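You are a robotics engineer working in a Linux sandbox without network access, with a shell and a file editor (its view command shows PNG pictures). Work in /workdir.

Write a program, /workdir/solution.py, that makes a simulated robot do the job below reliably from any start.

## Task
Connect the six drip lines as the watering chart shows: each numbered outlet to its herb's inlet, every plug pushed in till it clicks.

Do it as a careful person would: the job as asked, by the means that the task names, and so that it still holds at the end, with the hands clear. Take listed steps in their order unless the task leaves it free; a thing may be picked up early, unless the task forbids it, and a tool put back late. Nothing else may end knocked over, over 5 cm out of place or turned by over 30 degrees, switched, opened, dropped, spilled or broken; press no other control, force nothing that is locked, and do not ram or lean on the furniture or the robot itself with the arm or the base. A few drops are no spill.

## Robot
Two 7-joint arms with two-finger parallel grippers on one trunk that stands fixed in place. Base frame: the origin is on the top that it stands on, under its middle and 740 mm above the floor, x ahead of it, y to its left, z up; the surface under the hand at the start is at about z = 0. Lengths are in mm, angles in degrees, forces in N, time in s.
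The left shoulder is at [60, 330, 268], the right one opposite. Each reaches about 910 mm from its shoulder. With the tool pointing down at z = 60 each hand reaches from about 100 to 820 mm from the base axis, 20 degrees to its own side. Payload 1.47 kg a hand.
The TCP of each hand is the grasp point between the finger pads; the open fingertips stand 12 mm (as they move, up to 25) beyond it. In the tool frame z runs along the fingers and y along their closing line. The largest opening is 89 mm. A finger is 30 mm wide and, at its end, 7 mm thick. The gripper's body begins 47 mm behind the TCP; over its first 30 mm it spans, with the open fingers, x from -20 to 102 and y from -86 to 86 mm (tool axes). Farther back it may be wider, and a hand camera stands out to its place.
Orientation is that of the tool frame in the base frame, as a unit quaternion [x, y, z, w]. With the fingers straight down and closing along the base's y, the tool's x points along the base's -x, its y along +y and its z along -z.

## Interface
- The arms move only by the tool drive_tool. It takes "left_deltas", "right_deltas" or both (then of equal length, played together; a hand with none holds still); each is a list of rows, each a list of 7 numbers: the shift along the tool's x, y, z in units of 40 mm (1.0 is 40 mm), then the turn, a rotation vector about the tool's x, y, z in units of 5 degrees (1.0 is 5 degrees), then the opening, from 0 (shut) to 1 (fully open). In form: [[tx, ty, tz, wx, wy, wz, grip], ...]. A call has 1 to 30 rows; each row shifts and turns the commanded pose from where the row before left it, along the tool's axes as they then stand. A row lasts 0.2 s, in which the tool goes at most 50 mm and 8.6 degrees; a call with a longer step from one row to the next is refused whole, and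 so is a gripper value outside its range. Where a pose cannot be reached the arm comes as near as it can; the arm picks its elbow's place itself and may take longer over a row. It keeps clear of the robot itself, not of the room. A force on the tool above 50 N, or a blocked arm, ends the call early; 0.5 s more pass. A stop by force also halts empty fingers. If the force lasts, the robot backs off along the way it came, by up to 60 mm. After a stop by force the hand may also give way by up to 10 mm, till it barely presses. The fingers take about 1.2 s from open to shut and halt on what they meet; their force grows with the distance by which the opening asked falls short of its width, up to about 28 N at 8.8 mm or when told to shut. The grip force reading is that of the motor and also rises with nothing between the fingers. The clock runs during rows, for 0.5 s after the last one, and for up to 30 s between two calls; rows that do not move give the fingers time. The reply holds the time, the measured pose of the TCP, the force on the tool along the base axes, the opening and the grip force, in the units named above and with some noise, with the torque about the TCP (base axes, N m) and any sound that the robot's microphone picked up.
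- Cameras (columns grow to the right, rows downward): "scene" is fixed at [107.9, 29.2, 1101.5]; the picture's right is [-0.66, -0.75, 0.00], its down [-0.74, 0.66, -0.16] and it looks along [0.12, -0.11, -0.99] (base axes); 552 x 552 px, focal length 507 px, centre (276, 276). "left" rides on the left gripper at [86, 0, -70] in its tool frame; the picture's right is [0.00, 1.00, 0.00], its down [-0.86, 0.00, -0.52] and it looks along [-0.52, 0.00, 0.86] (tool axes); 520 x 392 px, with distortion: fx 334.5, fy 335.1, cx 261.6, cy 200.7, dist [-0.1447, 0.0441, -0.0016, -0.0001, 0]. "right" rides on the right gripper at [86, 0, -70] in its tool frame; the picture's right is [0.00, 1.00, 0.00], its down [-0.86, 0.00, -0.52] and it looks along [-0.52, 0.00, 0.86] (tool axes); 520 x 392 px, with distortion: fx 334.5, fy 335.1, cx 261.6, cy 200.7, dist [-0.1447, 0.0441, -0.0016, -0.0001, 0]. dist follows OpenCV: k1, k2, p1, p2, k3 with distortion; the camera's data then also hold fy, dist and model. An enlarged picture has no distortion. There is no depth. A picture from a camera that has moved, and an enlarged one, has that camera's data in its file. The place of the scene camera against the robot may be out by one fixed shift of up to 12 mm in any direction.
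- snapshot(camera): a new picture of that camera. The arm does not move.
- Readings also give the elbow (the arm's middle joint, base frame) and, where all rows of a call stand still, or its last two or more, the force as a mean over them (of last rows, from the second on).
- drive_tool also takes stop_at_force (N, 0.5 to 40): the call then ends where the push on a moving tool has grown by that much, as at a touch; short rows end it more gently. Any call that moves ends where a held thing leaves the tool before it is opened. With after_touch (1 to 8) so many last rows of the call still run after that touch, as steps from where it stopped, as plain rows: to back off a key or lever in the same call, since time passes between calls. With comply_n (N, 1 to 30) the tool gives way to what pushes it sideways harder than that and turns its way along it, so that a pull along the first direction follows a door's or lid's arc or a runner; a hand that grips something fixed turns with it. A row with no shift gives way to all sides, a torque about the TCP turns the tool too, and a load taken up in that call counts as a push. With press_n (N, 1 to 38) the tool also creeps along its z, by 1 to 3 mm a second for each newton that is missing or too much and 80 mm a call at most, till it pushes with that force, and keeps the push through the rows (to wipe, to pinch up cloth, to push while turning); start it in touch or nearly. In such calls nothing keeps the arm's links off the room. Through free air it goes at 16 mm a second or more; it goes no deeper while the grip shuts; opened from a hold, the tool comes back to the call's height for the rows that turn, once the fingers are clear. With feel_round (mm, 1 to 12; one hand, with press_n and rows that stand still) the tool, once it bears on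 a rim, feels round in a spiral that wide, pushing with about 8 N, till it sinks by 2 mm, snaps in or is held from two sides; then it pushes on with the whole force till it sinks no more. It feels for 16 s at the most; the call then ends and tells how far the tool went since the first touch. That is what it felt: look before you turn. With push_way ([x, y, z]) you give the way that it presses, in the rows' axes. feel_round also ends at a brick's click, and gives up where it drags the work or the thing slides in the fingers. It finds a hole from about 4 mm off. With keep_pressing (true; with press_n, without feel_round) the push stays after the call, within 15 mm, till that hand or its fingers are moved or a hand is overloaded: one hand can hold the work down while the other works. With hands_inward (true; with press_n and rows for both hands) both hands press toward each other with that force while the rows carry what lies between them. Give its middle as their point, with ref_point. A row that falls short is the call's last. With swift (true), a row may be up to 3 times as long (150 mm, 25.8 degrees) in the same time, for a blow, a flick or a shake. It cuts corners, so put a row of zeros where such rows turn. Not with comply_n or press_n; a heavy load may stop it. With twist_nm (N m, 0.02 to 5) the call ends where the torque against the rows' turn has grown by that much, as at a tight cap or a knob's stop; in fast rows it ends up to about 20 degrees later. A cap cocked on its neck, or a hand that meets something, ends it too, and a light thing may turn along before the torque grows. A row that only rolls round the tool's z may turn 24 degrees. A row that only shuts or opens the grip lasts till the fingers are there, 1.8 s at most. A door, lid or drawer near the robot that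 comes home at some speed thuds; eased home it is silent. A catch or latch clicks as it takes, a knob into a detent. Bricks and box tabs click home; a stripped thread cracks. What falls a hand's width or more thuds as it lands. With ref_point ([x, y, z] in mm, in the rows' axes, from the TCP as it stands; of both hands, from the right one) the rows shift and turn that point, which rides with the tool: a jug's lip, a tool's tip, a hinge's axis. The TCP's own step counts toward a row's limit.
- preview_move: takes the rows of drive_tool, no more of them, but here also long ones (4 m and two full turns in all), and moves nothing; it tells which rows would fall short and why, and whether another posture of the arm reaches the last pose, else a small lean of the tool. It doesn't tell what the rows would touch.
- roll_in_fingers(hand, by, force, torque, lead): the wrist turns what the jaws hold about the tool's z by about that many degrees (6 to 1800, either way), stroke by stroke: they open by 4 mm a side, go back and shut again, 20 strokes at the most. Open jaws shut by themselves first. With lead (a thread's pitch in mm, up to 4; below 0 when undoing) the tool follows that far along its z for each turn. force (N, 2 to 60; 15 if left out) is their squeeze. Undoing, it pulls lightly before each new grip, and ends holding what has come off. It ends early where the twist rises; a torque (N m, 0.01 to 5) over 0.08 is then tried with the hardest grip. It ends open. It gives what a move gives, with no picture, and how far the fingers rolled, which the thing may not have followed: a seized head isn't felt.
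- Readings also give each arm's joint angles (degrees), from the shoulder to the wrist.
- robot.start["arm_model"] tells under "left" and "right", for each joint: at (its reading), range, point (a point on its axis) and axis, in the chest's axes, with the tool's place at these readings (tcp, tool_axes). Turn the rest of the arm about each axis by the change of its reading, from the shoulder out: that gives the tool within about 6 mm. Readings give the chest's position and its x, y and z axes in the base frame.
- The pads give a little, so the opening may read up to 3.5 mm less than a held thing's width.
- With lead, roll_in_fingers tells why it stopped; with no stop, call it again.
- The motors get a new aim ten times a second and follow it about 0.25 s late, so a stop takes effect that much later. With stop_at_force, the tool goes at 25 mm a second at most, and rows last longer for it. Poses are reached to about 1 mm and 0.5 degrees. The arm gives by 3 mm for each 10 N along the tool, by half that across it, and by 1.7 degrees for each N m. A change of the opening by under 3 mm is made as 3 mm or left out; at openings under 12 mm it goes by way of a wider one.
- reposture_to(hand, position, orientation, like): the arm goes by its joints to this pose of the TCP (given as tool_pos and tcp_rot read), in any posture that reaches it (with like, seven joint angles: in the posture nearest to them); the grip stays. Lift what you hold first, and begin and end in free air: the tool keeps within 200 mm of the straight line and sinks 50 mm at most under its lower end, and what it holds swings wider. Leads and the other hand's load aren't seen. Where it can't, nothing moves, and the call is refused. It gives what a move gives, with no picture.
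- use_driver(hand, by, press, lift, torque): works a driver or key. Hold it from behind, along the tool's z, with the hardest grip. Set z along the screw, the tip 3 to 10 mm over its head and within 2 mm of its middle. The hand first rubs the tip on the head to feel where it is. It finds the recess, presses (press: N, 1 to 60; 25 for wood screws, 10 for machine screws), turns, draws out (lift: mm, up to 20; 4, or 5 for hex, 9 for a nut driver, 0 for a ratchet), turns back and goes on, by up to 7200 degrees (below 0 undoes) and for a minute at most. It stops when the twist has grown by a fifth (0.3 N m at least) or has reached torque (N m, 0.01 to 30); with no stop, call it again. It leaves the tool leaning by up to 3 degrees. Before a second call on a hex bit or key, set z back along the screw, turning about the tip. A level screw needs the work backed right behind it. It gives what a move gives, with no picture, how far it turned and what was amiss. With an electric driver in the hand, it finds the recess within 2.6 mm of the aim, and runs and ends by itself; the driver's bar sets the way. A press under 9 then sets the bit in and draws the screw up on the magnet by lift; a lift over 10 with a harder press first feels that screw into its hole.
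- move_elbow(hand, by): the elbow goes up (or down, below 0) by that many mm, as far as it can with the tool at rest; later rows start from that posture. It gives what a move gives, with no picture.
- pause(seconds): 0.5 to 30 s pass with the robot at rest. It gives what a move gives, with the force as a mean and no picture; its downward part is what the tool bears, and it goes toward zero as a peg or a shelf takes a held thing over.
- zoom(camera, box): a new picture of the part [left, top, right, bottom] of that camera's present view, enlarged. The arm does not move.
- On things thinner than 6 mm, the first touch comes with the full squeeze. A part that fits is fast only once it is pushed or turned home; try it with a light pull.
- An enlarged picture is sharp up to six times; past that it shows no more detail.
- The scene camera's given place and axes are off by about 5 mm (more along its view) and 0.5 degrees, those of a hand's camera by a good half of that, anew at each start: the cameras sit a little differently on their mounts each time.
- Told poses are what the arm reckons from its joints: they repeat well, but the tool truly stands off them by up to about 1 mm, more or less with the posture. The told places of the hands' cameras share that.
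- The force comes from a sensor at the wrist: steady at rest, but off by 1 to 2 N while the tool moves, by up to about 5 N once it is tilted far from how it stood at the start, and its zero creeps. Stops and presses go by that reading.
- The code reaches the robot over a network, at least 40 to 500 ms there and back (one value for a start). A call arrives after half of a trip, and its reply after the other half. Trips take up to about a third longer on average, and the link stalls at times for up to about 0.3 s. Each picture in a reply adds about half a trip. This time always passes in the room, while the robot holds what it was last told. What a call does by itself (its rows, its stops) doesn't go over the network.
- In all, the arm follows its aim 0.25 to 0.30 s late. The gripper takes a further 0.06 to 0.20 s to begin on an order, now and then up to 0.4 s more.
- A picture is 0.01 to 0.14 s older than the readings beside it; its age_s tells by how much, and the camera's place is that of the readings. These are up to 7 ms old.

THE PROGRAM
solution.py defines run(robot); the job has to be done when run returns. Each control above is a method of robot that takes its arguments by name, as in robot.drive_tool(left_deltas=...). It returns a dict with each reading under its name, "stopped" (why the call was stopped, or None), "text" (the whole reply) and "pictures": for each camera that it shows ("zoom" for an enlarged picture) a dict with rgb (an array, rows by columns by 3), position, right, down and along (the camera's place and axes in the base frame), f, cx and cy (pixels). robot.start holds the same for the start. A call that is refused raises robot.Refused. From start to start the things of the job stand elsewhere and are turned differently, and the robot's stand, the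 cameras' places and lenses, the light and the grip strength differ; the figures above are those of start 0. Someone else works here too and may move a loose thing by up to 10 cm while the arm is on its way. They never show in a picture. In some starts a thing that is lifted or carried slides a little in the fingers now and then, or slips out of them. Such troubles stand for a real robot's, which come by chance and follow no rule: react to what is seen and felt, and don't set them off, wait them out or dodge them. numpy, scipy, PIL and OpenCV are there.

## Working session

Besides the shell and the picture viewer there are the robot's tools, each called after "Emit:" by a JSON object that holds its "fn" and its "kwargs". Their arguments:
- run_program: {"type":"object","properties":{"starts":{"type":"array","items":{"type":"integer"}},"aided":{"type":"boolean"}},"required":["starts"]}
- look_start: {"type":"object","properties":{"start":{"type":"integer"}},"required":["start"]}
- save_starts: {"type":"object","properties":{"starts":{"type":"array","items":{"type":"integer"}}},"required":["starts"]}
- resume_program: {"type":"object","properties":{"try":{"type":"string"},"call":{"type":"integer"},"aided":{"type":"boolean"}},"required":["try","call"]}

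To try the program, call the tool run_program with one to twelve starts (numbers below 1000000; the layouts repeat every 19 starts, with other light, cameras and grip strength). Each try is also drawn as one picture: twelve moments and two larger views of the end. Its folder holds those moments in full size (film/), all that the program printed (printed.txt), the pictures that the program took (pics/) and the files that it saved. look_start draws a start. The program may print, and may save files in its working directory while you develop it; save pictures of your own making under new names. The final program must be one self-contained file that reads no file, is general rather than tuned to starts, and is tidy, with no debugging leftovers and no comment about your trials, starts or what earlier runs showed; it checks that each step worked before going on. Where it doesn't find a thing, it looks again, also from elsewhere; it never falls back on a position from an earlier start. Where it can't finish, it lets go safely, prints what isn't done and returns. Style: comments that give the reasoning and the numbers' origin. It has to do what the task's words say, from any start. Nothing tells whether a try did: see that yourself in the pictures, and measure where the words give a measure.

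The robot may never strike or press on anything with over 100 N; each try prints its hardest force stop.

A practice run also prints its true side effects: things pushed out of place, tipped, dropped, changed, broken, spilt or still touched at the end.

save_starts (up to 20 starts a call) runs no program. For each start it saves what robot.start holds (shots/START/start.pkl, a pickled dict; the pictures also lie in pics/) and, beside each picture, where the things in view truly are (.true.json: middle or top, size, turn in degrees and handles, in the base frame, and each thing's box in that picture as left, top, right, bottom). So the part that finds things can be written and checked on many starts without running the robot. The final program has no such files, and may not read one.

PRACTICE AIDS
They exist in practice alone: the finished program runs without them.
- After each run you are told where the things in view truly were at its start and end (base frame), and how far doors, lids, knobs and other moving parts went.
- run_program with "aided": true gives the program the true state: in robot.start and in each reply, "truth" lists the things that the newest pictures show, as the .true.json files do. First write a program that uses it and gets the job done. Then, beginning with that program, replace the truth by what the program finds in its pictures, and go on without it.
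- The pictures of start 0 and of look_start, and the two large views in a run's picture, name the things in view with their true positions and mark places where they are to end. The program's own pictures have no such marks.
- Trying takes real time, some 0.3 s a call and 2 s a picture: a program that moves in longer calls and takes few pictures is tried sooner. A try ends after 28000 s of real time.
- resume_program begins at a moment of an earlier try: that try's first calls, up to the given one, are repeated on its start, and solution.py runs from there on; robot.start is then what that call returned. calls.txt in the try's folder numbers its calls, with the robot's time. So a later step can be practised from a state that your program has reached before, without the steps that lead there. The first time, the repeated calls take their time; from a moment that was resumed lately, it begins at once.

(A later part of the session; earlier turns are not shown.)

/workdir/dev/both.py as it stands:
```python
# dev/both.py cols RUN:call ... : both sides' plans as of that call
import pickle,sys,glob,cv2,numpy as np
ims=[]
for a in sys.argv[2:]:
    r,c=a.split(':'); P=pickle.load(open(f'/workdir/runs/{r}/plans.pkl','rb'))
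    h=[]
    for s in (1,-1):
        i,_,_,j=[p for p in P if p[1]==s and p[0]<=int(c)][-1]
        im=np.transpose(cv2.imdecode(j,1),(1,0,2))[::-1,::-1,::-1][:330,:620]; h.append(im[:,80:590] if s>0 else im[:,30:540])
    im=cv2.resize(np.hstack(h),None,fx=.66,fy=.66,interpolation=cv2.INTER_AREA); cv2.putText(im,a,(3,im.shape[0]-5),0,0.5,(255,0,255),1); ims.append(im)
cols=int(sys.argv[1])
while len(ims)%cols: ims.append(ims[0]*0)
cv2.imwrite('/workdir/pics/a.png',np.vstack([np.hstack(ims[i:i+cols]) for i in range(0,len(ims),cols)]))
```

```bash
cd /workdir && cat src/g_work.py
```

```text
# ----------------------------------------------------------- handling one plug

@dataclass(frozen=True)
class Grip:
    """A way to take a plug: how far the hand is turned against it, and how far it leans back.

    Only the plain one serves to plug in. The others get a plug away from a box, an arm's foot
    or a neighbour. Turned by a quarter, the fingers stand on the boot and the nose and take
    the body by its ends, so that they need no free ground at all.
    """
    turn: int = 0
    tilt: float = TILT

    @property
    def by_ends(self):
        return self.turn % 180 != 0

    @property
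    def widths(self):
        """The least and the most that the body measures between the fingers."""
        return (2 * BODY_HALF, 2 * BODY_HALF) if self.by_ends else (14.0, 2 * BODY_RADIUS)

    def holds(self, hand):
        return self.widths[0] - 1.5 < hand.opening < self.widths[1] + 1.5

    def pose(self, centre, yaw, pitch=0.0, lean=0.0):
        """The tool pose with the body's middle there."""
        # From the heels to that middle the tips rise by 3 mm from the mat, or by 5 mm to the top of the boot.
        rise, below = (5, 5 - BOOT_RADIUS) if self.by_ends else (3, 6.7)
        heel = np.array([-rise / np.tan(np.radians(self.tilt)), 0, -below])
        axes = Rotation.from_euler("ZY", [yaw, -pitch], True).as_matrix() @ attitude(self.turn, self.tilt, lean)
        return centre - axes @ (HEEL - heel @ attitude(0, self.tilt)), axes

    def pinches(self, plug, other):
        """Whether the nose of another plug would get between the fingers too."""
        position, axes = self.pose(plug.centre, plug.yaw)
        along, aside, _ = np.abs((other.tip - position) @ axes)
        return not other.is_near(plug, 15) and along < 17 and aside < (self.widths[1] + PLAY) / 2 + 3

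    def meets(self, plug, socket):
        """Whether the open fingers would come down on a plug in that socket. Up there they are 14 mm thick."""
        position, axes = self.pose(plug.centre, plug.yaw)
        along, aside, _ = np.abs((socket.seat - np.outer([-8, 8, 20], socket.axis) - position) @ axes).T - BODY_RADIUS
        return bool(((along < 15) & (aside < (self.widths[1] + PLAY) / 2 + 14)).any())

    def soles(self, plug):
        """Points all over the ends of the open fingers as they stand at a plug."""
        position, axes = self.pose(plug.centre, plug.yaw)
        aside = np.outer([1, -1], (self.widths[1] + PLAY) / 2 + np.arange(1, 7)).ravel()
        return position + np.array(list(itertools.product(range(-14, 15, 2), aside, [FINGER_REACH]))) @ axes.T


PLAIN = Grip()
WIPING = Grip(0, 2 * TILT)         # leaning back so far, the hand has room to touch the face with its fingertips
GRIPS = [*(Grip(turn, tilt) for turn in (0, 180) for tilt in (TILT, 16, 25)),
         *(Grip(turn, tilt) for turn in (90, -90) for tilt in (12, 25)),
         # A little askew, the hand can stand square to a box; the closing fingers turn the plug.
         *(Grip(turn, 12) for turn in (80, 100, -80, -100))]


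def is_clear(pose, face, plants=23):
    """Whether the hand keeps off the sockets' face, the plugs in it, and the plants so much farther back."""
    x, _, z = (pose[0] + HAND_CORNERS @ pose[1].T - face).T
    # The boxes end 70 mm above the sockets. Only the fingertips fit between seated plugs.
    return bool((x < np.select([z > 70, (z < 20) & (HAND_CORNERS[:, 2] < 0)], [plants, -45], -1)).all())


def has_room(pose, socket):
    """Whether the hand is clear before that socket. No plants grow on the outlets' box."""
    return is_clear(pose, socket.centre, 50) if socket.is_outlet else is_clear(pose, socket.centre)


def raised(pose, by):
    return pose[0] + by * UP, pose[1]


def look_pose(hand, point, yaw):
    """The camera nearly above a point and clear of the fingers, so that the ground on both sides shows."""
    return hand.pose_for_eye(point - 60 * heading(yaw) + 170 * UP, attitude(yaw, 3))


def examine(hand, plug, overview, front):
    """Find a plug again from close by, as it may lie up on other lines or have been moved: (plug, view)."""
    view = hand.zoom(plug.centre, 60)
    found = []
    for z in LYING + np.arange(0, 50, 10):
        expected = overview.onto(plug.centre, z)
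        for seen in Plan([view], expected - 70, expected + 70, z, front).plugs(plug.colour):
            off = np.linalg.norm(seen.centre - expected)
            if off < 30:
                found.append((seen.clarity - off / 200 - z / 400, seen))
    if not found:
        raise Setback(f"the {plug.colour} plug is not where it was seen")
    return fit_plug([view], max(found, key=lambda entry: entry[0])[1], [2, 2, 3, 5, 6, 12]), view


def reach_down(hand, pose):
    """Set the open fingers firmly down at a pose. False if they first had to roll a line out of their way."""
    hand.move(raised(pose, 18), step=10, stop_at_force=8)
    # The moving arm's own sway can pass for a touch, so an early stop gets a second go.
    for _ in range(2):
        hand.drive(raised(pose, -3), step=2.5, stop_at_force=4)
        print('   down', hand.position - pose[0], hand.force, bool(hand.link.state['stopped']))  #DBG
        early = hand.position[2] - pose[0][2]
        if early < 2.5:
            break
    if early > 12:
        raise Setback("the fingers came down on a plug")
    # About 6 N, or a plug that rolls as it is squeezed would lift the hand off itself.
    hand.shift(-2 * UP)
    if early >= 2.5:
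        opening = hand.asked
        hand.set_opening(opening + 28)
        hand.shift(20 * UP)
        hand.asked = opening
    return early < 2.5


def pick(hand, grip, plug, views, onward):
    """Take a plug by its body, to go on through those poses. Gives the plug as it was last seen."""
    # Close to an arm's foot the hand has to lean away from it.
    for lean in np.sign(heading(plug.yaw + grip.turn)[1]) * np.array([0, 3, 6]):
        pose = grip.pose(plug.centre, plug.yaw, 0, lean)
        if hand.reaches(pose, raised(pose, CARRY), *onward):
            break
    else:
        raise Setback(f"the {hand.name} arm cannot take the {plug.colour} plug where it has to go")
    for _ in range(1 if grip.by_ends else 3):
        # A second, lower view gives the height: the plug may be lying on another line.
        hand.move(raised(pose, 32), stop_at_force=8)
        plug = fit_plug([*views, hand.zoom(plug.centre, 28)], plug, [2, 2, 3 if views else 0.7, 3, 5, 12])
        print('pick', plug.centre, 'yaw %.1f pitch %.1f roll %.1f clarity %.2f lean %d' % (plug.yaw, plug.pitch, plug.roll, plug.clarity, lean), hand.joints, TRUE(hand, plug))  #DBG
        if plug.clarity < 1.95:
            raise Setback(f"the {plug.colour} plug does not show clearly")
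        pose = grip.pose(plug.centre, plug.yaw, np.clip(plug.pitch, -20 if grip == PLAIN else -8, 8), lean)
        if reach_down(hand, pose):
            break
        views = []                 # the plug may have been stirred since
    else:
        raise Setback(f"the fingers find no room at the {plug.colour} plug")
    hand.set_opening(0)
    print('shut', hand.opening, hand.force, hand.position[2], hand.link.state['stopped'])  #DBG
    if not grip.holds(hand):
        raise Setback(f"the fingers missed the {plug.colour} plug")
    return plug


def lay_down(hand, pose, height):
    """Put a plug down with the tool at that pose, or on the way there if its line holds it back."""
    here, axes = hand.pose
    # The hand rises at a slant, to get out from under what may hang above the plug.
    aloft = at_height(here + 0.3 * (pose[0] - here), max(here[2], pose[0][2] + height)), axes
    hand.drive(raised(hand.pose, 5), aloft, *hand.sweep(aloft, raised(pose, height)), step=10, stop_at_force=5)
    hand.drive((at_height(hand.position, pose[0][2]), hand.axes), step=4, stop_at_force=4)
    print('laid', hand.position - pose[0], hand.opening)  #DBG
    let_go(hand)


def let_go(hand):
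    """Open just enough to pass the neighbours, and rise clear."""
    hand.set_opening(max(hand.opening, 2 * BODY_RADIUS) + PLAY if hand.asked < 10 else hand.asked)
    hand.shift(-50 * hand.axes[:, 2], step=15)


class Hold:
    """A plug in the plain grip."""

    def __init__(self, hand, plug):
        self.hand, self.pose, self.width = hand, hand.pose, hand.opening
        position, axes = self.pose
        # Closing, the pads centre the plug and turn it along themselves.
        flatten = np.eye(3) - np.outer(axes[:, 1], axes[:, 1])
        self.seen = replace(plug, centre=position + flatten @ (plug.centre - position),
                            axis=unit(flatten @ plug.axis))

    @property
    def plug(self):
        return self.seen.carried(self.pose, self.hand.pose)

    def check(self):
        if not PLAIN.holds(self.hand):
            raise Setback(f"the {self.seen.colour} plug has slipped out of the fingers")

    def facing(self, socket, depth):
        """The tool pose with the plug level and its nose so deep in a socket (below 0: before it)."""
        position, axes = self.pose
        along, tip = self.seen.axis @ axes, (self.seen.tip - position) @ axes
        yaw, tilt = socket.yaw - np.degrees(np.arcsin(along[1])), np.degrees(np.arctan2(along[2], -along[0]))
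        # If need be, the hand leans back a little more; the plug then swivels in the pads as it goes in.
        for extra in range(0, 11, 2):
            wanted = attitude(yaw, tilt + extra)
            if has_room((socket.centre + NOSE * socket.axis - wanted @ tip, wanted), socket):
                break
        return socket.centre + depth * socket.axis - wanted @ tip, wanted

    def before(self, socket):
        """The pose at carrying height from which a socket is approached."""
        return raised(self.facing(socket, NOSE - STAGING), CARRY - socket.centre[2])

    def carry(self, *poses, **options):
        self.hand.move(*poses, step=20, turn=6, **options)
        self.check()

    def measure(self, view):
        """See how the plug lies in the fingers by now. Gives how far its tip is from where it was thought."""
        before = self.plug
        # The opening tells the roll but for its sign; the pads give by 0.25 mm.
        roll = np.degrees(np.arccos(np.clip((self.hand.opening + 0.25) / (2 * BODY_RADIUS), 0.866, 1)))
        guess = replace(before, roll=30.0 if roll > 20 else 0.0)
        # One picture leaves the distance open. So the height is taken to be what it was,
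        # unless the plug has rolled on a pad, which changes the opening.
        ahead, up = (1, 2) if abs(self.hand.opening - self.width) > 1 else (3, 0.35)
        self.seen = fit_plug([view], guess, [ahead, 0.4, up, 1, 5, 5])
        self.pose, self.width = self.hand.pose, self.hand.opening
        p = self.seen; print('in hand', p.centre - before.centre, 'tip', p.tip - before.tip, 'yaw %.1f pitch %.1f roll %.1f clarity %.2f opening %.1f' % (p.yaw - before.yaw, p.pitch - before.pitch, p.roll, p.clarity, self.hand.opening), TRUE(self.hand, p))  #DBG
        return np.linalg.norm(self.seen.tip - before.tip)

    def depth(self, socket):
        return float((self.plug.tip - socket.centre) @ socket.axis)

    def correct(self, socket):
        """Take the nose to be touching the rim. That fixes its place on the camera's line of sight."""
        farther = MOUTH - self.depth(socket)
        sight = self.seen.tip - self.pose[0] - self.pose[1] @ self.hand.camera.eye
        self.seen = replace(self.seen, centre=self.seen.centre + sight * farther / (sight @ self.seen.axis))
        print('corrected %.1f' % farther)  #DBG

    def has_entered(self, socket):
        return self.depth(socket) > (MOUTH + CATCH) / 2

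    def is_lodged(self, socket):
        """Whether the nose is in the hole, and so cannot be moved to either side."""
        aside, forces = np.cross(UP, socket.axis), []
        for by in (2.5, -5, 2.5):
            self.hand.shift(by * aside)
            forces.append(self.hand.force @ aside)
        print('lodged?', np.array(forces))  #DBG
        return forces[1] - forces[0] > 5

    def push_home(self, socket, rest, in_hole=False):
        """Push harder step by step till the plug is home, or bears on the rim. True if it has clicked."""
        hand, axis = self.hand, socket.axis
        axes, home = self.facing(socket, 0)[1], False
        for _ in range(22):
            push, depth, clicked = (rest - hand.force) @ axis, self.depth(socket), "snap" in hand.link.sounds
            print('   push %.1f' % self.depth(socket), hand.force - rest, turn_between(axes, hand.axes), self.plug.tip - socket.centre)  #DBG
            if push > (FIRM_PUSH if home else GRIPPED_PUSH if in_hole or clicked or self.has_entered(socket) else 9):
                break
            # The plug may roll out of the fingers, or slide back through them till the hand nears the boxes.
            if not (PLAIN.holds(hand) and has_room((hand.position - axis, axes), socket)):
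                break
            if not hand.push_on(axis, axes, rest):
                break
            # The click comes some 3 mm before the end of the way, so the push goes on till the plug stands.
            home = clicked and self.depth(socket) < depth + 0.7
        # A light push is left, since a pull of 5 N may undo the plug.
        hand.ease(rest - 3 * axis)
        return "snap" in hand.link.sounds

    def aim(self, socket):
        """Hold the plug just before the socket, and find both in one picture: the camera's errors then cancel."""
        hand = self.hand
        for _ in range(3):
            # From above, so that a line before the socket is laid down and not pushed into it.
            position, axes = self.facing(socket, -STAND_OFF)
            self.carry((at_height(position, hand.position[2]), axes), (position, axes))
            view = hand.zoom([self.plug.centre - BODY_HALF * socket.axis, socket.centre], 13)
            hole, clarity = fit_ring([view], socket.centre, socket.axis, 0.8)
            print('ring', hole - socket.centre, 'clarity %.2f' % clarity, hand.joints)  #DBG
            if clarity > 1.4 and np.linalg.norm(hole - socket.centre) < 12:
                socket.centre = hole
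            if self.measure(view) < 2.5:
                break
        if self.seen.clarity < 1.2 or not has_room(self.facing(socket, NOSE), socket):
            raise Setback(f"the {self.seen.colour} plug sits badly in the fingers")

    def insert(self, socket):
        """Push the plug in. If it may be let go there, True; if not, it is drawn back."""
        hand, axis = self.hand, socket.axis
        self.aim(socket)
        rest = hand.force
        hand.link.sounds = hand.link.sounds.replace("snap", "")
        self.carry(self.facing(socket, -6))
        hand.drive(self.facing(socket, 5), step=2, stop_at_force=10)
        print('entered %.1f' % self.depth(socket), self.plug.tip - socket.centre, hand.force, bool(hand.link.state['stopped']))  #DBG
        clicked = self.push_home(socket, rest)
        if not (clicked or self.has_entered(socket)):
            self.correct(socket)
            hand.drive(rest=2, press_n=10, feel_round=4, push_way=(axis @ hand.axes).tolist())
            print('felt %.1f' % self.depth(socket), self.plug.tip - socket.centre, hand.force, hand.link.state['stopped'])  #DBG
            clicked = self.push_home(socket, rest, in_hole="sank" in str(hand.link.state["stopped"]))
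        print('clicked', clicked, 'depth %.1f' % self.depth(socket), self.plug.tip - socket.centre, hand.force - rest)  #DBG
        # A plug that sticks before the catch, or has left the fingers there, can be pressed home from behind.
        if clicked or not PLAIN.holds(hand) or self.has_entered(socket) and self.is_lodged(socket):
            return True
        hand.shift(-(STAND_OFF + self.depth(socket)) * axis, step=4)
        return False


def gap_at(socket, view):
    """How far the body of the socket's plug stands off the face in a picture; infinite if it shows no plug there."""
    # It is either home, or hangs loosely before the catch.
    plug = max((fit_plug([view], Plug(socket.colour, socket.seat - gap * socket.axis, socket.axis), spread)
                for gap, spread in ((0, [2.5, 1.2, 1.2, 1, 1, 12]), (7, [2.5, 1.5, 1.5, 3, 3, 12]))),
               key=lambda fit: fit.clarity)
    if plug.clarity < 1.5:
        return np.inf
    # One picture leaves the distance open, but the nose is at the hole's height.
    front = view.onto(plug.centre + BODY_HALF * plug.axis, socket.centre[2])
    # The ring's upper edge tells best where the face is, if it shows above the body.
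    gaps = np.arange(0, NOSE - 2, 0.1)
    centres, arc = front + gaps[:, None, None] * socket.axis, spokes(socket.axis, np.arange(40, 141, 5))
    brass = blur(view.rgb[..., 1] - view.rgb[..., 2], 0.8)
    inner, outer = (sample(brass, view.project(centres + (RING_OUTER + d) * arc)) for d in (-0.5, 0.5))
    edge = np.arcsinh((inner - outer) / 10).mean(1)
    print('seated?', socket.name, socket.colour, plug.centre - socket.seat, 'clarity %.2f' % plug.clarity, 'gap %.1f %.1f edge %.1f' % ((socket.centre - front) @ socket.axis, gaps[edge.argmax()], edge.max()))  #DBG
    return gaps[edge.argmax()] if edge.max() > 1.5 else (socket.centre - front) @ socket.axis


def press(hand, socket):
    """Push a plug home that stands off the face, after freeing a line that may be caught in the gap."""
    # The fingertips find the face, and wipe down it on both sides of the plug, to 5 mm below its body.
    position, axes = raised(WIPING.pose(socket.seat - 6 * socket.axis, socket.yaw), 30)
    hand.move((position, axes), step=10, stop_at_force=8)
    hand.drive((position + 10 * socket.axis, axes), step=1, stop_at_force=3)
    print('touched', hand.position - position, hand.force, bool(hand.link.state['stopped']))  #DBG
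    top = hand.position - socket.axis, axes
    hand.drive(top, raised(top, -42), step=5, stop_at_force=12)
    print('wiped', hand.position - position, hand.force, bool(hand.link.state['stopped']))  #DBG
    # Upright and loosely round the boot, the fingers' edges bear on the body's back and cannot slip.
    # They are 30 mm wide, and set out from 3 mm behind it.
    behind = (socket.centre - (socket.gap + 2 * BODY_HALF + 18) * socket.axis + (FINGER_REACH - 10) * UP,
              attitude(socket.yaw))
    hand.move((position, axes), raised(behind, 30), behind, step=5, stop_at_force=8)
    hand.set_opening(2 * BOOT_RADIUS + 0.5)
    print('behind', hand.position - socket.centre, hand.opening, hand.force)  #DBG
    rest = hand.force
    for _ in range(22):
        print('   press', hand.position - socket.centre, hand.opening, hand.force - rest)  #DBG
        if not ((rest - hand.force) @ socket.axis < HARDEST_PUSH and has_room(hand.pose, socket)
                and hand.push_on(socket.axis, behind[1], rest)):
            break
    hand.ease(rest)
    print('back', hand.position - socket.centre, hand.opening, hand.force)  #DBG
    let_go(hand)


def secure(hand, socket):
    """See from close above that the socket's plug sits flush, or make it so. If it is gone, it is struck off."""
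    socket.gap = gap_at(socket, hand.zoom(socket.seat, 30))
    while FLUSH < socket.gap < np.inf and socket.pressed < 4:
        socket.pressed += 1
        press(hand, socket)
        socket.gap = gap_at(socket, hand.zoom(socket.seat, 30))
    if socket.gap == np.inf:
        socket.colour = None
```

```bash
cd /workdir && cat src/h_job.py
```

```text
# --------------------------------------------------------------- the whole job

@dataclass
class Step:
    plug: Plug
    socket: Socket
    action: str                    # "connect"; or first "shift" the plug or "pull" its line to a better place
    grip: Grip = PLAIN
    hand: Hand = None
    folded: bool = False
    blame: float = 1.0             # how much a failure of this step speaks against trying it again


class Job:
    def __init__(self, robot):
        self.link = Link(robot)
        self.hands = {1: Hand(self.link, "left"), -1: Hand(self.link, "right")}
        self.sockets = []
        self.middle = np.zeros(3)  # of the outlets
        self.plans = {}            # the newest plan of each side
        self.loose = {1: [], -1: []}
        self.tried = []            # all steps so far

    def park(self, hand):
        """Have a hand wait off to its side, and farther out if the rig stands toward that side."""
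        position, axes = hand.parking
        hand.travel((position + max(hand.side * self.middle[1], 0) * heading(90 * hand.side), axes))

    def use(self, side, opening=FULL_OPENING, folded=False):
        """A hand that is ready to work. One arm works at a time."""
        self.park(self.hands[-side])
        hand = self.hands[side]
        hand.asked = opening
        hand.settle(folded)
        return hand

    def side_of(self, point):
        return 1 if point[1] > self.middle[1] else -1

    def off_middle(self, point):
        return abs(point[1] - self.middle[1])

    # ---- looking

    def survey(self, stagger, first):
        """Find the sockets along the whole front, and read from the chart which belong together."""
        views = []
        for side in (first, -first):
            hand = self.use(side)
            hand.mount_error = np.zeros(3)
            own = []
            # The views aim beyond the mat, 155 mm apart, so that each socket is in two pictures
            # at least. The outer ones turn outward with the arm, which spares the last joint.
            for y in (535, 380, 225, 70):
                aim = np.array([440 + stagger, side * (y - stagger), 230])
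                yaw = side * max(side * yaw_of(aim - hand.foot) + 5, 0)
                hand.travel(hand.pose_for_eye(aim - 200 * heading(yaw), attitude(yaw, 22)))
                own.append((hand.snapshot(), hand.axes))
            hand.mount_error = mount_error(hand.camera, [view for view, _ in own])
            print('mount', hand.mount_error)  #DBG
            for view, axes in own:
                view.eye += axes @ hand.mount_error
                views.append(view)
        sockets = make_sockets(find_rings(views), views)
        self.middle = np.mean([socket.centre for socket in sockets if socket.is_outlet], 0)
        # The chart stands on the back of the outlets' box.
        hand.travel(hand.pose_for_eye(self.middle + [-250, stagger, 330], attitude(0, 40)))
        pair_sockets(sockets, read_chart(hand.snapshot(), self.middle + [95, 0, 55]), views)
        self.sockets = sockets
        for s in sockets: print(s.name, s.centre, '%.1f' % yaw_of(s.axis), s.partner.name)  #DBG

    def look_over(self, side, again=False):
        """Find the loose plugs on one side of the outlets. Looking again, from elsewhere, adds to them."""
        hand = self.use(side)
        # The camera looks straight down between the open fingers, and is clear of its own arm.
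        centre = at_height(self.middle + [-160, side * 280, 0], LYING)
        eye = centre + ([-50, -side * 90, 440] if again else [10, 0, 480])
        hand.travel(hand.pose_for_eye(eye, attitude(90 * side, -22 if again else -31, -7 * side * again)))
        corners = np.array([[i, j, 0] for i in (160, -160) for j in (150, -150)])
        views = [hand.zoom(centre + [0, y, 0] + corners) for y in (-145, 145)]
        plan = self.plans[side] = Plan(views, centre - [190, 310, 0], centre + [190, 310, 0], LYING, self.middle[0])
        found = [plug for colour in COLOURS for plug in plan.plugs(colour) if self.is_loose(plug, plan)]
        if again:
            found += [old for old in self.loose[side] if not any(old.is_near(plug, 15) for plug in found)]
        self.loose[side] = found
        print('loose', side, ' '.join('%s(%d,%d|%d %.2f %d)' % (p.colour[0], p.centre[0], p.centre[1], p.yaw, p.clarity, plan.obstacle(PLAIN.soles(p), p, found)) for p in self.loose[side]))  #DBG
        PLANS.append((len(self.link.robot.log) - 1, side, plan.corner, cv2.imencode('.jpg', np.uint8(np.clip(plan.rgb * plan.seen[..., None], 0, 255)))[1]))  #DBG

    def is_loose(self, plug, plan):
        """Not a plug that sits in its socket, nor a part of the robot's white feet."""
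        return (not any(s.colour == plug.colour and np.linalg.norm(plan.view.onto(s.seat, plan.z) - plug.centre) < 22
                        for s in self.sockets)
                and all(np.linalg.norm(plug.centre - hand.foot) > 75 for hand in self.hands.values())
                and plug.centre[0] < self.middle[0] - 3)

    def inspect(self):
        """Look at every plug that was put in. One that is not home any more is pressed again, or struck off."""
        for i in range(0, len(self.sockets), 3):
            group = [socket for socket in self.sockets[i:i + 3] if socket.colour]
            if group:
                seats = np.array([socket.seat for socket in group])
                hand = self.use(self.side_of(seats[0]))
                hand.travel(hand.pose_for_eye(seats.mean(0) + [-140, 0, 175], attitude(0, TILT)))
                view = hand.zoom(seats, 35)
                for socket in group:
                    socket.gap = gap_at(socket, view)
                    if socket.gap > FLUSH:
                        hand.asked = 2 * BODY_RADIUS + PLAY
                        hand.travel(raised(PLAIN.pose(socket.seat - 6 * socket.axis, socket.yaw), 50))
                        secure(hand, socket)

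    # ---- choosing

    def namesakes(self, plug):
        return [other for other in self.loose[1] + self.loose[-1]
                if other.colour == plug.colour and not other.is_near(plug, 30)]

    def sockets_for(self, plug):
        """The sockets that this plug may go to, each with a cost that sets the order of the work.

        A line that is carried back over one that lies on it hooks round it and
        may not reach. So all first ends go to outlets, beginning with the line
        next to the rig, and then the second ends to inlets, from the middle out.
        The lines lie staggered: the ends that stick out go first, which bares
        the others. A left end takes the left socket of its pair, so that no
        line has to be turned round.
        """
        used = [socket for socket in self.sockets if socket.colour == plug.colour]
        if used:
            return [(180 + self.off_middle(s.partner.centre) / 2, s.partner) for s in used if not s.partner.colour]
        side, outer = self.side_of(plug.centre), True
        other = max(self.namesakes(plug), key=lambda p: p.clarity, default=None)
        if other:
            side = np.sign(plug.centre[1] - other.centre[1])
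            outer = side == self.side_of((plug.centre + other.centre) / 2)
        order = (self.middle[0] - plug.centre[0]) / 1.5 + 50 * (not outer)
        return [(order + 90 * (not s.is_outlet) - side * (s.centre[1] - self.middle[1]) / 50, s)
                for s in self.sockets
                if not s.colour and not s.partner.colour and side * (s.centre[1] - s.partner.centre[1]) > 0]

    def arms_for(self, start, goal, margin=4):
        """The ways to carry something from one tool pose to another, as (effort, hand, folded), easiest first."""
        if not is_clear(start, self.middle - margin * heading(0)):
            return []
        ways = []
        for hand, folded in itertools.product(self.hands.values(), (False, True)):
            # A wrist is folded only near its foot. It then stands 130 mm out beyond
            # the hand, where the tallest plant must not be.
            if folded and (np.linalg.norm(hand.arm_line(start)) > 330 or start[0][0] > self.middle[0] - 130):
                continue
            effort = hand.effort(start, goal, folded)
            if effort < np.inf:
                ways.append((effort, hand, folded))
        return sorted(ways, key=lambda way: way[0])

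    def tried_on(self, plug):
        """The steps that were of no use, since this plug still lies where it lay."""
        return [step for step in self.tried if step.plug.is_near(plug, 12)]

    def steps_for(self, plug, socket, side):
        """What could be done with a plug, as (cost, step). What has been of no use costs more each time."""
        plan, tried = self.plans[side], self.tried_on(plug)
        covered = plan.cover(plug, NOSE + 2 * BODY_HALF + BOOT) > NOSE + 3
        options = [(22, Step(plug, socket, "pull"))]
        for action, grip in [("connect", PLAIN), *(("shift", grip) for grip in GRIPS)]:
            if any(other.colour and grip.meets(plug, other) for other in self.sockets):
                continue
            start, goal = grip.pose(plug.centre, plug.yaw), PLAIN.pose(socket.seat, socket.yaw)
            # A line under a finger can be rolled away, a plug cannot.
            obstacle = plan.obstacle(grip.soles(plug), plug, self.loose[side])
            cost = 25 * covered + np.interp(obstacle, [0, 2 * LINE_RADIUS, 14], [0, 5, 35])
            cost += 25 * any(grip.pinches(plug, other) for other in self.loose[side])
            if action == "shift":
                goal, cost = start, cost + 12 + grip.tilt / 9 + 2 * (grip.turn % 90 != 0)
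            options += [(cost + effort / 10, Step(plug, socket, action, grip, hand, folded))
                        for effort, hand, folded in self.arms_for(start, goal, -2 if grip.by_ends else 4)]
        # A line has two plugs: one that is less clear than two others is hardly real.
        clearer = (sum(other.clarity > plug.clarity for other in self.namesakes(plug))
                   + sum(s.colour == plug.colour for s in self.sockets))
        doubt = 300 * max(0.7 - plug.clarity, 0) + 400 * (clearer >= 2) + 3 * len(tried) ** 2
        for cost, step in options:
            alike = [old for old in tried if (old.action, old.grip.by_ends) == (step.action, step.grip.by_ends)]
            same = [old for old in alike if old.grip.turn == step.grip.turn]
            same += [old for old in same if (old.grip, old.hand, old.folded) == (step.grip, step.hand, step.folded)]
            yield cost + doubt + sum(10 * old.blame for old in alike) + sum(3 * old.blame for old in same), step

    def steps_to_clear(self, plug, side):
        """What could be done ahead of its turn with a plug that is in the way, as (cost, step)."""
        moved = sum(step.plug.colour == plug.colour and step.action != "connect" for step in self.tried)
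        for _, socket in sorted(self.sockets_for(plug), key=lambda option: option[0])[:1]:
            for cost, step in self.steps_for(plug, socket, side):
                # A line to an outer inlet would lie across the ends that have yet to be carried inward.
                if step.action != "connect" or self.off_middle(socket.centre) < TANGLE + 40:
                    yield cost + 5 * moved ** 2, step

    def best_step(self):
        options = []
        for side, plugs in self.loose.items():
            for plug in plugs:
                burden = self.plans[side].burden(plug, plugs)
                if burden: print('   burden', burden.colour, 'on', plug.colour, side)  #DBG
                for order, socket in self.sockets_for(plug):
                    options += [(order + 45 * bool(burden) + cost, step)
                                for cost, step in self.steps_for(plug, socket, side)]
                    if burden:
                        options += [(order + cost, step) for cost, step in self.steps_to_clear(burden, side)]
                # A plug that has got among the loops or under the sockets is fetched out before more lines bury it.
                if self.off_middle(plug.centre) < TANGLE or plug.centre[0] > self.middle[0] - OVERHANG:
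                    options += self.steps_to_clear(plug, side)
        return min(options, key=lambda option: option[0])[1] if options else None

    def choose(self):
        """The best next step, by a fresh look at both sides, and by a second one while a plug is missing."""
        first = self.side_of(self.tried[-1].plug.centre) if self.tried else 1
        for again in (False, True):
            for side in (-first, first) if again else (first, -first):
                self.look_over(side, again)
            known = [socket.colour for socket in self.sockets]
            known += [plug.colour for plug in self.loose[1] + self.loose[-1] if plug.clarity > 0.65]
            if all(known.count(colour) >= 2 for colour in COLOURS):
                break
        return self.best_step()

    def free_spot(self, step, pulled=None):
        """A near place where the plug would lie with room round it, and from where an arm can plug it in."""
        plug = step.plug
        side = self.side_of(plug.centre if step.socket.is_outlet else step.socket.centre)
        plan, own_plan = self.plans[side], self.plan_of(plug)
        spots = plan.points[::6, ::6][plan.seen[::6, ::6]]
        x, y, _ = (spots - self.middle).T
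        spots = spots[(x > -235) & (x < -80) & (np.abs(y) > TANGLE + 40) & (np.abs(y) < 480)]
        shifts = (spots - plug.centre) * [1, 1, 0]
        lengths = np.linalg.norm(shifts, axis=1)
        cost = (lengths / 100) ** 2 + (lengths < 35) + np.linalg.norm(spots - step.socket.centre, axis=1) / 300
        cost += 30 * plan.share(plan.others(plug.colour), spots, plug.axis, range(-44, 33, 4), range(-28, 29, 4))
        # The line will run about straight from a point well behind the plug. It should neither
        # cross the other loose ends nor be bowed, since then it springs back.
        root = own_plan.end_of(own_plan.follow(plug.colour, plug.centre, 240))
        line = root + (spots - root)[:, None] * np.linspace(0.15, 1, 80)[:, None]
        for colour in {other.colour for other in self.loose[side]} - {plug.colour}:
            cost += 2.5 * plan.at(plan.masks[colour].round(), line).max(1)
        cost += np.maximum(np.linalg.norm(plug.centre - root) - np.linalg.norm(spots - root, axis=1), 0) / 50
        # Toward the mat's middle line, since the plug springs part of the way back.
        cost += ((spots[:, 0] - self.middle[0] + 155) / 65) ** 2
        if pulled is not None:
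            cost += 2 * np.maximum(0.7 - unit(shifts) @ pulled, 0)
        goal = PLAIN.pose(step.socket.seat, step.socket.yaw)
        for spot in spots[np.argsort(cost)]:
            there = step.grip.pose(spot, plug.yaw)
            if step.hand and not (is_clear(there, self.middle - 10 * heading(0))
                                  and step.hand.effort(there, there, step.folded) < np.inf):
                continue
            # Let go, the plug swings as its line wills.
            if all(self.arms_for(PLAIN.pose(spot, plug.yaw + swing), goal) for swing in (0, 15, -15)):
                return spot
        raise Setback("there is no free place on the mat")

    def plan_of(self, plug):
        return self.plans[1 if plug in self.loose[1] else -1]

    # ---- doing

    def pull(self, step):
        """Take the line as near to its plug as the fingers fit, and bring the plug to a free place."""
        plug, plan = step.plug, self.plan_of(step.plug)

        def pinch(place, way):
            return at_height(place, MAT + FINGER_REACH), attitude(yaw_of(way))

        # Where pulling was of no use, a place farther along is taken.
        least = 60 * sum(old.action == "pull" for old in self.tried_on(plug)[:-1])
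        holds = [hold for hold in plan.holds_on_line(plug, plug.centre, 300)
                 if np.linalg.norm(hold[0] - plug.centre) > least % 240]
        for (place, way), facing in itertools.product(holds, (1, -1)):
            arms = self.arms_for(pinch(place, facing * way), pinch(place, facing * way))
            if arms:
                break
        else:
            raise Setback(f"the fingers fit nowhere round the {plug.colour} line")
        _, hand, folded = arms[0]
        self.use(hand.side, LINE_OPENING, folded).travel(look_pose(hand, place, yaw_of(facing * way)))
        close = Plan([hand.zoom(place, 55)], place - 60, place + 60, MAT + LINE_RADIUS, self.middle[0])
        holds = [(spot, along * np.sign(along @ way)) for spot, along in close.holds_on_line(plug, place, 30)]
        holds = [(spot, along) for spot, along in holds if is_clear(pinch(spot, facing * along), self.middle)]
        if not holds:
            raise Setback(f"the fingers do not fit round the {plug.colour} line")
        place, way = holds[0]
        if not any(reach_down(hand, pinch(place, facing * way)) for _ in range(2)):
            raise Setback(f"the fingers find no room at the {plug.colour} line")
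        hand.set_opening(LINE_RADIUS)
        print('pinched', place, hand.position, hand.opening)  #DBG
        if not LINE_RADIUS < hand.opening < 3.2 * LINE_RADIUS:
            raise Setback(f"the {plug.colour} line is not in the fingers")
        # A short end is stiff and goes where the hand goes; a long one can only be pulled.
        length = np.linalg.norm(place - plug.centre)
        shift = at_height(self.free_spot(step, -way if length > 65 else None) - plug.centre, 0)
        # The plug is first drawn out backward from under whatever lies across it.
        cover = plan.cover(plug, min(length, 65) + BODY_HALF + NOSE)
        start = hand.position
        drawn, goal = (start - way * (cover + 12 * (cover > 0)), hand.axes), (start + shift, hand.axes)
        print('shift', shift, 'length %.0f' % length, 'drawn', drawn[0] - hand.position)  #DBG
        if not hand.drive(raised(hand.pose, 8), raised(drawn, 8), raised(drawn, 35), raised(goal, 35),
                          raised(goal, 4), step=10, stop_at_force=5):
            # A taut line would stay caught on the fingers.
            hand.shift(20 * unit(start - hand.position), step=5, stop_at_force=10)
        let_go(hand)

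    def approach(self, step):
        """Bring the step's hand over its plug and look at that closely: (plug, view)."""
        plug, grip = step.plug, step.grip
        hand = self.use(step.hand.side, grip.widths[1] + PLAY, step.folded)
        above = look_pose(hand, plug.centre, plug.yaw)
        if step.action == "shift" or not is_clear(above, self.middle):
            above = raised(grip.pose(plug.centre, plug.yaw), 95)
        hand.travel(above)
        plug, view = examine(hand, plug, self.plan_of(plug).view, self.middle[0])
        print('close', plug.centre, 'yaw %.1f pitch %.1f roll %.1f clarity %.2f' % (plug.yaw, plug.pitch, plug.roll, plug.clarity), TRUE(hand, plug))  #DBG
        # At its ends the fingertips stand out less than the plug itself, so there they need no margin.
        if not is_clear(grip.pose(plug.centre, plug.yaw), self.middle + 2 * grip.by_ends * heading(0)):
            raise Setback(f"the {plug.colour} plug lies too close to the boxes")
        return plug, view

    def shift(self, step):
        """Take a plug that cannot be plugged in from where it lies, and lay it in a better place."""
        spot = self.free_spot(step)
        plug, view = self.approach(step)
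        goal = step.grip.pose(spot, plug.yaw)
        pick(step.hand, step.grip, plug, [view], [goal])
        lay_down(step.hand, goal, 25)

    def connect(self, step):
        hand, socket = step.hand, step.socket
        plug, view = self.approach(step)
        onward = [PLAIN.pose(at_height(socket.seat - STAGING * socket.axis, CARRY), socket.yaw),
                  PLAIN.pose(socket.centre, socket.yaw)]
        hold = Hold(hand, pick(hand, PLAIN, plug, [view], onward))
        origin = hand.pose
        # A line that is plugged in at its other end is not tugged: 5 N may pull a plug out. But where
        # it drags through other lines, each new try may pull a little harder.
        tries = sum(old.action == "connect" and old.socket is socket for old in self.tried)
        pull = (2 if socket.partner.colour else 5) + min(2 * tries, 10)
        try:
            # Backward first, or the nose may lift a line that hangs before it.
            hold.carry(raised(origin, 3), (origin[0] - 15 * heading(plug.yaw) + 8 * UP, origin[1]),
                       raised(origin, CARRY - hold.plug.centre[2]))
            if hand.opening > 2 * BODY_RADIUS + 0.1:
                raise Setback(f"something else came up with the {plug.colour} plug")
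            hold.carry(*hand.sweep(hand.pose, hold.before(socket)), stop_at_force=pull)
            step.blame = 0.5       # the plug has got this far, so it lay well enough
            if not any(hold.insert(socket) for _ in range(3)):
                raise Setback(f"the {plug.colour} plug did not click into {socket.name}")
        except Setback:
            # Back the way it came, which leaves the lines in their order; but not up onto another line.
            hold.check()
            if hold.depth(socket) > -40:
                hold.carry(hold.before(socket))
            lay_down(hand, origin if plug.centre[2] < LYING + 4 else PLAIN.pose(self.free_spot(step), plug.yaw), 50)
            raise
        socket.colour = plug.colour
        let_go(hand)
        secure(hand, socket)
        if not socket.colour:
            raise Setback(f"the {plug.colour} plug did not stay in {socket.name}")

    def recover(self):
        """After a setback: hands open and up, whatever they were doing."""
        for hand in self.hands.values():
            if hand.position[2] < 70 or hand.asked < 10:
                let_go(hand)
            if hand.is_wedged:
                hand.settle(hand.folded)

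    def work(self):
        for hand in self.hands.values():
            # The hands may start above the plants: up first, then back.
            x, y, z = hand.position
            hand.move((np.array([x, y, max(z, 300)]), hand.axes),
                      (np.array([min(x, hand.foot[0] + LANE + 40), y, 320]), hand.axes))
        # Each new try looks from other places, and at the chart with the other hand's camera.
        for stagger, first in ((0, -1), (25, 1), (-25, -1), (40, 1)):
            try:
                self.survey(stagger, first)
                break
            except Setback as setback:
                print(f"Looking again: {setback}.")
        for _ in range(6 * len(self.sockets)):
            try:
                if all(socket.colour for socket in self.sockets) or "pop" in self.link.sounds:
                    self.link.sounds = ""
                    self.inspect()
                    if all(socket.colour for socket in self.sockets):
                        return
                step = self.choose()
                if not step:
                    break
                print('STEP t=%.0f' % self.link.state['time'], step.action, step.plug.colour, step.plug.centre, (step.socket.name, step.hand and step.hand.name, step.folded), step.grip.turn, step.grip.tilt)  #DBG
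                self.tried.append(step)
                {"connect": self.connect, "shift": self.shift, "pull": self.pull}[step.action](step)
            except Setback as setback:
                print(f"Trying again: {setback}.")
                self.recover()
                self.n = getattr(self, 'n', 0) + 1  #DBG
                if self.n > MAXFAIL: return  #DBG
        self.inspect()


def run(robot):
    job = Job(robot)
    try:
        job.work()
    except Exception as error:     # whatever ends the work, the hands still have to let go
        print(f"Stopped: {error}.")
    with contextlib.suppress(Setback):
        job.recover()
        for hand in job.hands.values():
            job.park(hand)
    undone = [socket.name for socket in job.sockets if not socket.is_done]
    if not job.sockets:
        print("Not done: the sockets or the chart could not be made out, so no line is connected.")
    elif undone:
        print(f"Not done: no plug is home in {', '.join(undone)}.")
    else:
        print("All six lines are connected as the chart shows.")
```

```bash
cd /workdir && python3 dev/both.py 2 043_start168:41 043_start168:167 043_start168:335 043_start168:413 043_start168:536 043_start168:630 && ls runs/043_start168 runs/043_start168/film
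```

```text
runs/043_start168:
calls.txt
film
film.png
log.pkl
pics
plans.pkl
printed.txt
solution.py

runs/043_start168/film:
00_0s.png
01_51s.png
02_135s.png
03_233s.png
04_383s.png
05_719s.png
06_887s.png
07_1220s.png
08_1505s.png
09_1851s.png
10_2533s.png
11_2704s.png
```

View /workdir/pics/a.png

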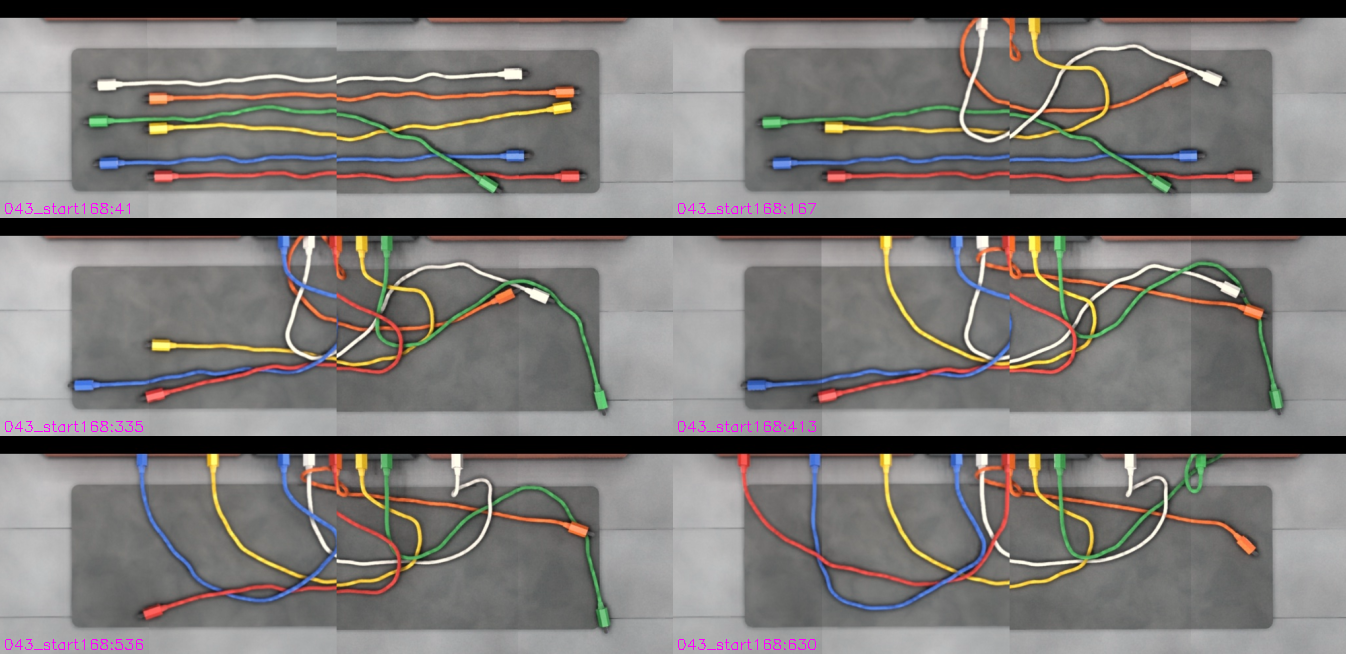

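```bash
cd /workdir && for d in src_016 src_017 src_019 src_021 src_026 src_027 src_030 src_039; do echo "== $d"; awk '/def sockets_for/,/def arms_for/' $d/*.py | grep -vE '^\s*$' | head -34 | tail -28 | grep -E "order|side \*|return|outlet" | cut -c1-170; done; grep -E "^(outlet|inlet)" runs/043_start168/printed.txt; grep -E "^(outlet|inlet)" runs/043_start151/printed.txt
```

```text
== src_016
            return [(100 + abs(s.partner.centre[1] - self.middle[1]) / 3, s.partner)
        order = (self.middle[0] - plug.centre[0]) / 3 + 45 * (not outer)
        return [(order + 30 * (not s.is_outlet) - side * (s.centre[1] - self.middle[1]) / 50, s)
                if not s.colour and not s.partner.colour and side * (s.centre[1] - s.partner.centre[1]) > 0]
        for order, socket in self.sockets_for(plug):
            yield Step(cost + order + 20, plug)
== src_017
            return [(100 + abs(s.partner.centre[1] - self.middle[1]) / 3, s.partner)
        order = (self.middle[0] - plug.centre[0]) / 3 + 45 * (not outer)
        return [(order + 30 * (not s.is_outlet) - side * (s.centre[1] - self.middle[1]) / 50, s)
                if not s.colour and not s.partner.colour and side * (s.centre[1] - s.partner.centre[1]) > 0]
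        for order, socket in self.sockets_for(plug):
            yield Step(cost + order + 20, plug)
== src_019
        """The sockets that this plug may go to, each with a cost that sets the order of the work.
        may not reach. So all first ends go to outlets, beginning with the line
            return [(100 + abs(s.partner.centre[1] - self.middle[1]) / 3, s.partner)
        order = (self.middle[0] - plug.centre[0]) / 3 + 45 * (not outer)
        return [(order + 30 * (not s.is_outlet) - side * (s.centre[1] - self.middle[1]) / 50, s)
                if not s.colour and not s.partner.colour and side * (s.centre[1] - s.partner.centre[1]) > 0]
== src_021
        """The sockets that this plug may go to, each with a cost that sets the order of the work.
        may not reach. So all first ends go to outlets, beginning with the line
            return [(100 + abs(s.partner.centre[1] - self.middle[1]) / 3, s.partner)
        order = (self.middle[0] - plug.centre[0]) / 3 + 45 * (not outer)
        return [(order + 30 * (not s.is_outlet) - side * (s.centre[1] - self.middle[1]) / 50, s)
                if not s.colour and not s.partner.colour and side * (s.centre[1] - s.partner.centre[1]) > 0]
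== src_026
        """The sockets that this plug may go to, each with a cost that sets the order of the work.
        may not reach. So all first ends go to outlets, beginning with the line
            return [(180 + self.off_middle(s.partner.centre) / 2, s.partner) for s in used if not s.partner.colour]
        order = (self.middle[0] - plug.centre[0]) / 1.5 + 50 * (not outer)
        return [(order + 90 * (not s.is_outlet) - side * (s.centre[1] - self.middle[1]) / 50, s)
                if not s.colour and not s.partner.colour and side * (s.centre[1] - s.partner.centre[1]) > 0]
== src_027
        """The sockets that this plug may go to, each with a cost that sets the order of the work.
        may not reach. So all first ends go to outlets, beginning with the line
            return [(180 + self.off_middle(s.partner.centre) / 2, s.partner) for s in used if not s.partner.colour]
        order = (self.middle[0] - plug.centre[0]) / 1.5 + 50 * (not outer)
        return [(order + 90 * (not s.is_outlet) - side * (s.centre[1] - self.middle[1]) / 50, s)
                if not s.colour and not s.partner.colour and side * (s.centre[1] - s.partner.centre[1]) > 0]
== src_030
        """The sockets that this plug may go to, each with a cost that sets the order of the work.
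        may not reach. So all first ends go to outlets, beginning with the line
            return [(180 + self.off_middle(s.partner.centre) / 2, s.partner) for s in used if not s.partner.colour]
        order = (self.middle[0] - plug.centre[0]) / 1.5 + 50 * (not outer)
        return [(order + 90 * (not s.is_outlet) - side * (s.centre[1] - self.middle[1]) / 50, s)
                if not s.colour and not s.partner.colour and side * (s.centre[1] - s.partner.centre[1]) > 0]
== src_039
        """The sockets that this plug may go to, each with a cost that sets the order of the work.
        may not reach. So all first ends go to outlets, beginning with the line
            return [(180 + self.off_middle(s.partner.centre) / 2, s.partner) for s in used if not s.partner.colour]
        order = (self.middle[0] - plug.centre[0]) / 1.5 + 50 * (not outer)
        return [(order + 90 * (not s.is_outlet) - side * (s.centre[1] - self.middle[1]) / 50, s)
                if not s.colour and not s.partner.colour and side * (s.centre[1] - s.partner.centre[1]) > 0]
```

```bash
cd /workdir && for r in 03[0-9] 040 043; do for d in runs/${r}_start*; do n=$(grep -c "held up" $d/printed.txt); m=$(grep -c "Trying again" $d/printed.txt); [ $m -gt 0 ] && echo "$d held=$n tries=$m $(tail -1 $d/printed.txt | cut -c1-50)"; done; done; cat dev/both.py
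```

```text
runs/030_start100 held=0 tries=1                                                   
runs/030_start101 held=0 tries=1                                                   
runs/030_start103 held=0 tries=17                                                   
runs/030_start111 held=0 tries=1                                                   
runs/030_start112 held=0 tries=1                                                   
runs/030_start113 held=0 tries=5                                                   
runs/030_start115 held=0 tries=1                                                   
runs/030_start126 held=0 tries=1                                                   
runs/032_start116 held=0 tries=3                                                   
runs/032_start118 held=0 tries=1                                                   
runs/032_start119 held=0 tries=2                                                   
runs/032_start120 held=0 tries=17                                                   
runs/032_start121 held=0 tries=3                                                   
runs/032_start122 held=0 tries=1                                                   
runs/032_start123 held=0 tries=4                                                   
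runs/032_start125 held=0 tries=1                                                   
runs/032_start127 held=0 tries=2                                                   
runs/032_start128 held=0 tries=17                                                   
runs/039_start120 held=0 tries=2                                                   
runs/039_start129 held=0 tries=3                                                   
runs/039_start130 held=0 tries=3                                                   
runs/039_start131 held=0 tries=4                                                   
runs/039_start133 held=0 tries=2                                                   
runs/039_start135 held=0 tries=1                                                   
runs/039_start136 held=0 tries=1                                                   
runs/039_start137 held=0 tries=1                                                   
runs/039_start138 held=0 tries=4                                                   
runs/040_start139 held=0 tries=1 All six lines are connected as the chart shows.
runs/040_start140 held=0 tries=2 All six lines are connected as the chart shows.
runs/040_start141 held=0 tries=55 Not done: no plug is home in inlet 1 from the left
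runs/040_start145 held=0 tries=1 All six lines are connected as the chart shows.
runs/040_start146 held=0 tries=1 All six lines are connected as the chart shows.
runs/040_start148 held=0 tries=2 All six lines are connected as the chart shows.
runs/040_start149 held=0 tries=6 All six lines are connected as the chart shows.
runs/043_start152 held=0 tries=2                                                   
runs/043_start154 held=0 tries=3                                                   
runs/043_start155 held=0 tries=1                                                   
runs/043_start156 held=0 tries=2                                                   
runs/043_start157 held=0 tries=5                                                   
runs/043_start159 held=0 tries=2                                                   
runs/043_start164 held=1 tries=6                                                   
runs/043_start167 held=0 tries=1                                                   
runs/043_start168 held=11 tries=17                                                   
# dev/both.py cols RUN:call ... : both sides' plans as of that call
import pickle,sys,glob,cv2,numpy as np
ims=[]
for a in sys.argv[2:]:
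    r,c=a.split(':'); P=pickle.load(open(f'/workdir/runs/{r}/plans.pkl','rb'))
    h=[]
    for s in (1,-1):
        i,_,_,j=[p for p in P if p[1]==s and p[0]<=int(c)][-1]
        im=np.transpose(cv2.imdecode(j,1),(1,0,2))[::-1,::-1,::-1][:330,:620]; h.append(im[:,80:590] if s>0 else im[:,30:540])
    im=cv2.resize(np.hstack(h),None,fx=.66,fy=.66,interpolation=cv2.INTER_AREA); cv2.putText(im,a,(3,im.shape[0]-5),0,0.5,(255,0,255),1); ims.append(im)
cols=int(sys.argv[1])
while len(ims)%cols: ims.append(ims[0]*0)
cv2.imwrite('/workdir/pics/a.png',np.vstack([np.hstack(ims[i:i+cols]) for i in range(0,len(ims),cols)]))
```

```bash
cd /workdir && grep -E "(outlet|inlet) . from the left \[" runs/043_start168/printed.txt | cut -c1-120; grep -E "(outlet|inlet) . from the left \[" runs/043_start151/printed.txt | cut -c1-120; python3 dev/both.py 2 $(for s in 151 152 153 154 155 156 157 159 160 164; do echo 043_start$s:5000; done)
```

```text
[33] inlet 1 from the left [440.9 329.1  41.3] -0.3 outlet 3 from the left
[33] inlet 2 from the left [440.5 228.6  41.9] -0.3 outlet 1 from the left
[33] inlet 3 from the left [439.8 128.4  42. ] -0.3 outlet 5 from the left
[33] outlet 1 from the left [439.4  28.3  42.4] 0.0 inlet 2 from the left
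[33] outlet 2 from the left [439.5  -7.6  42.1] 0.0 inlet 4 from the left
[33] outlet 3 from the left [439.8 -43.6  41.4] 0.0 inlet 1 from the left
[33] outlet 4 from the left [439.7 -79.5  41.6] 0.0 inlet 6 from the left
[33] outlet 5 from the left [ 439.3 -115.5   42.4] 0.0 inlet 3 from the left
[33] outlet 6 from the left [ 439.6 -151.4   42. ] 0.0 inlet 5 from the left
[33] inlet 4 from the left [ 440.  -251.3   41.4] -0.6 outlet 2 from the left
[33] inlet 5 from the left [ 439.6 -351.2   42. ] -0.6 outlet 6 from the left
[33] inlet 6 from the left [ 438.  -450.6   43.1] -0.6 outlet 4 from the left
[25] inlet 1 from the left [438.5 230.1  41.7] 0.5 outlet 3 from the left
[25] inlet 2 from the left [440.2 130.1  40.4] 0.5 outlet 1 from the left
[25] inlet 3 from the left [440.1  29.7  40.5] 0.5 outlet 5 from the left
[25] outlet 1 from the left [440.6 -70.8  42.1] -0.0 inlet 2 from the left
[25] outlet 2 from the left [ 440.6 -106.8   42.2] -0.0 inlet 4 from the left
[25] outlet 3 from the left [ 440.5 -142.7   42.1] -0.0 inlet 1 from the left
[25] outlet 4 from the left [ 440.2 -178.7   42.9] -0.0 inlet 6 from the left
[25] outlet 5 from the left [ 440.6 -214.9   42.4] -0.0 inlet 3 from the left
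[25] outlet 6 from the left [ 440.5 -250.9   42.5] -0.0 inlet 5 from the left
[25] inlet 4 from the left [ 441.1 -351.    41.6] -0.2 outlet 2 from the left
[25] inlet 5 from the left [ 440.4 -451.3   42.2] -0.2 outlet 6 from the left
[25] inlet 6 from the left [ 440.5 -551.5   42.1] -0.2 outlet 4 from the left
```

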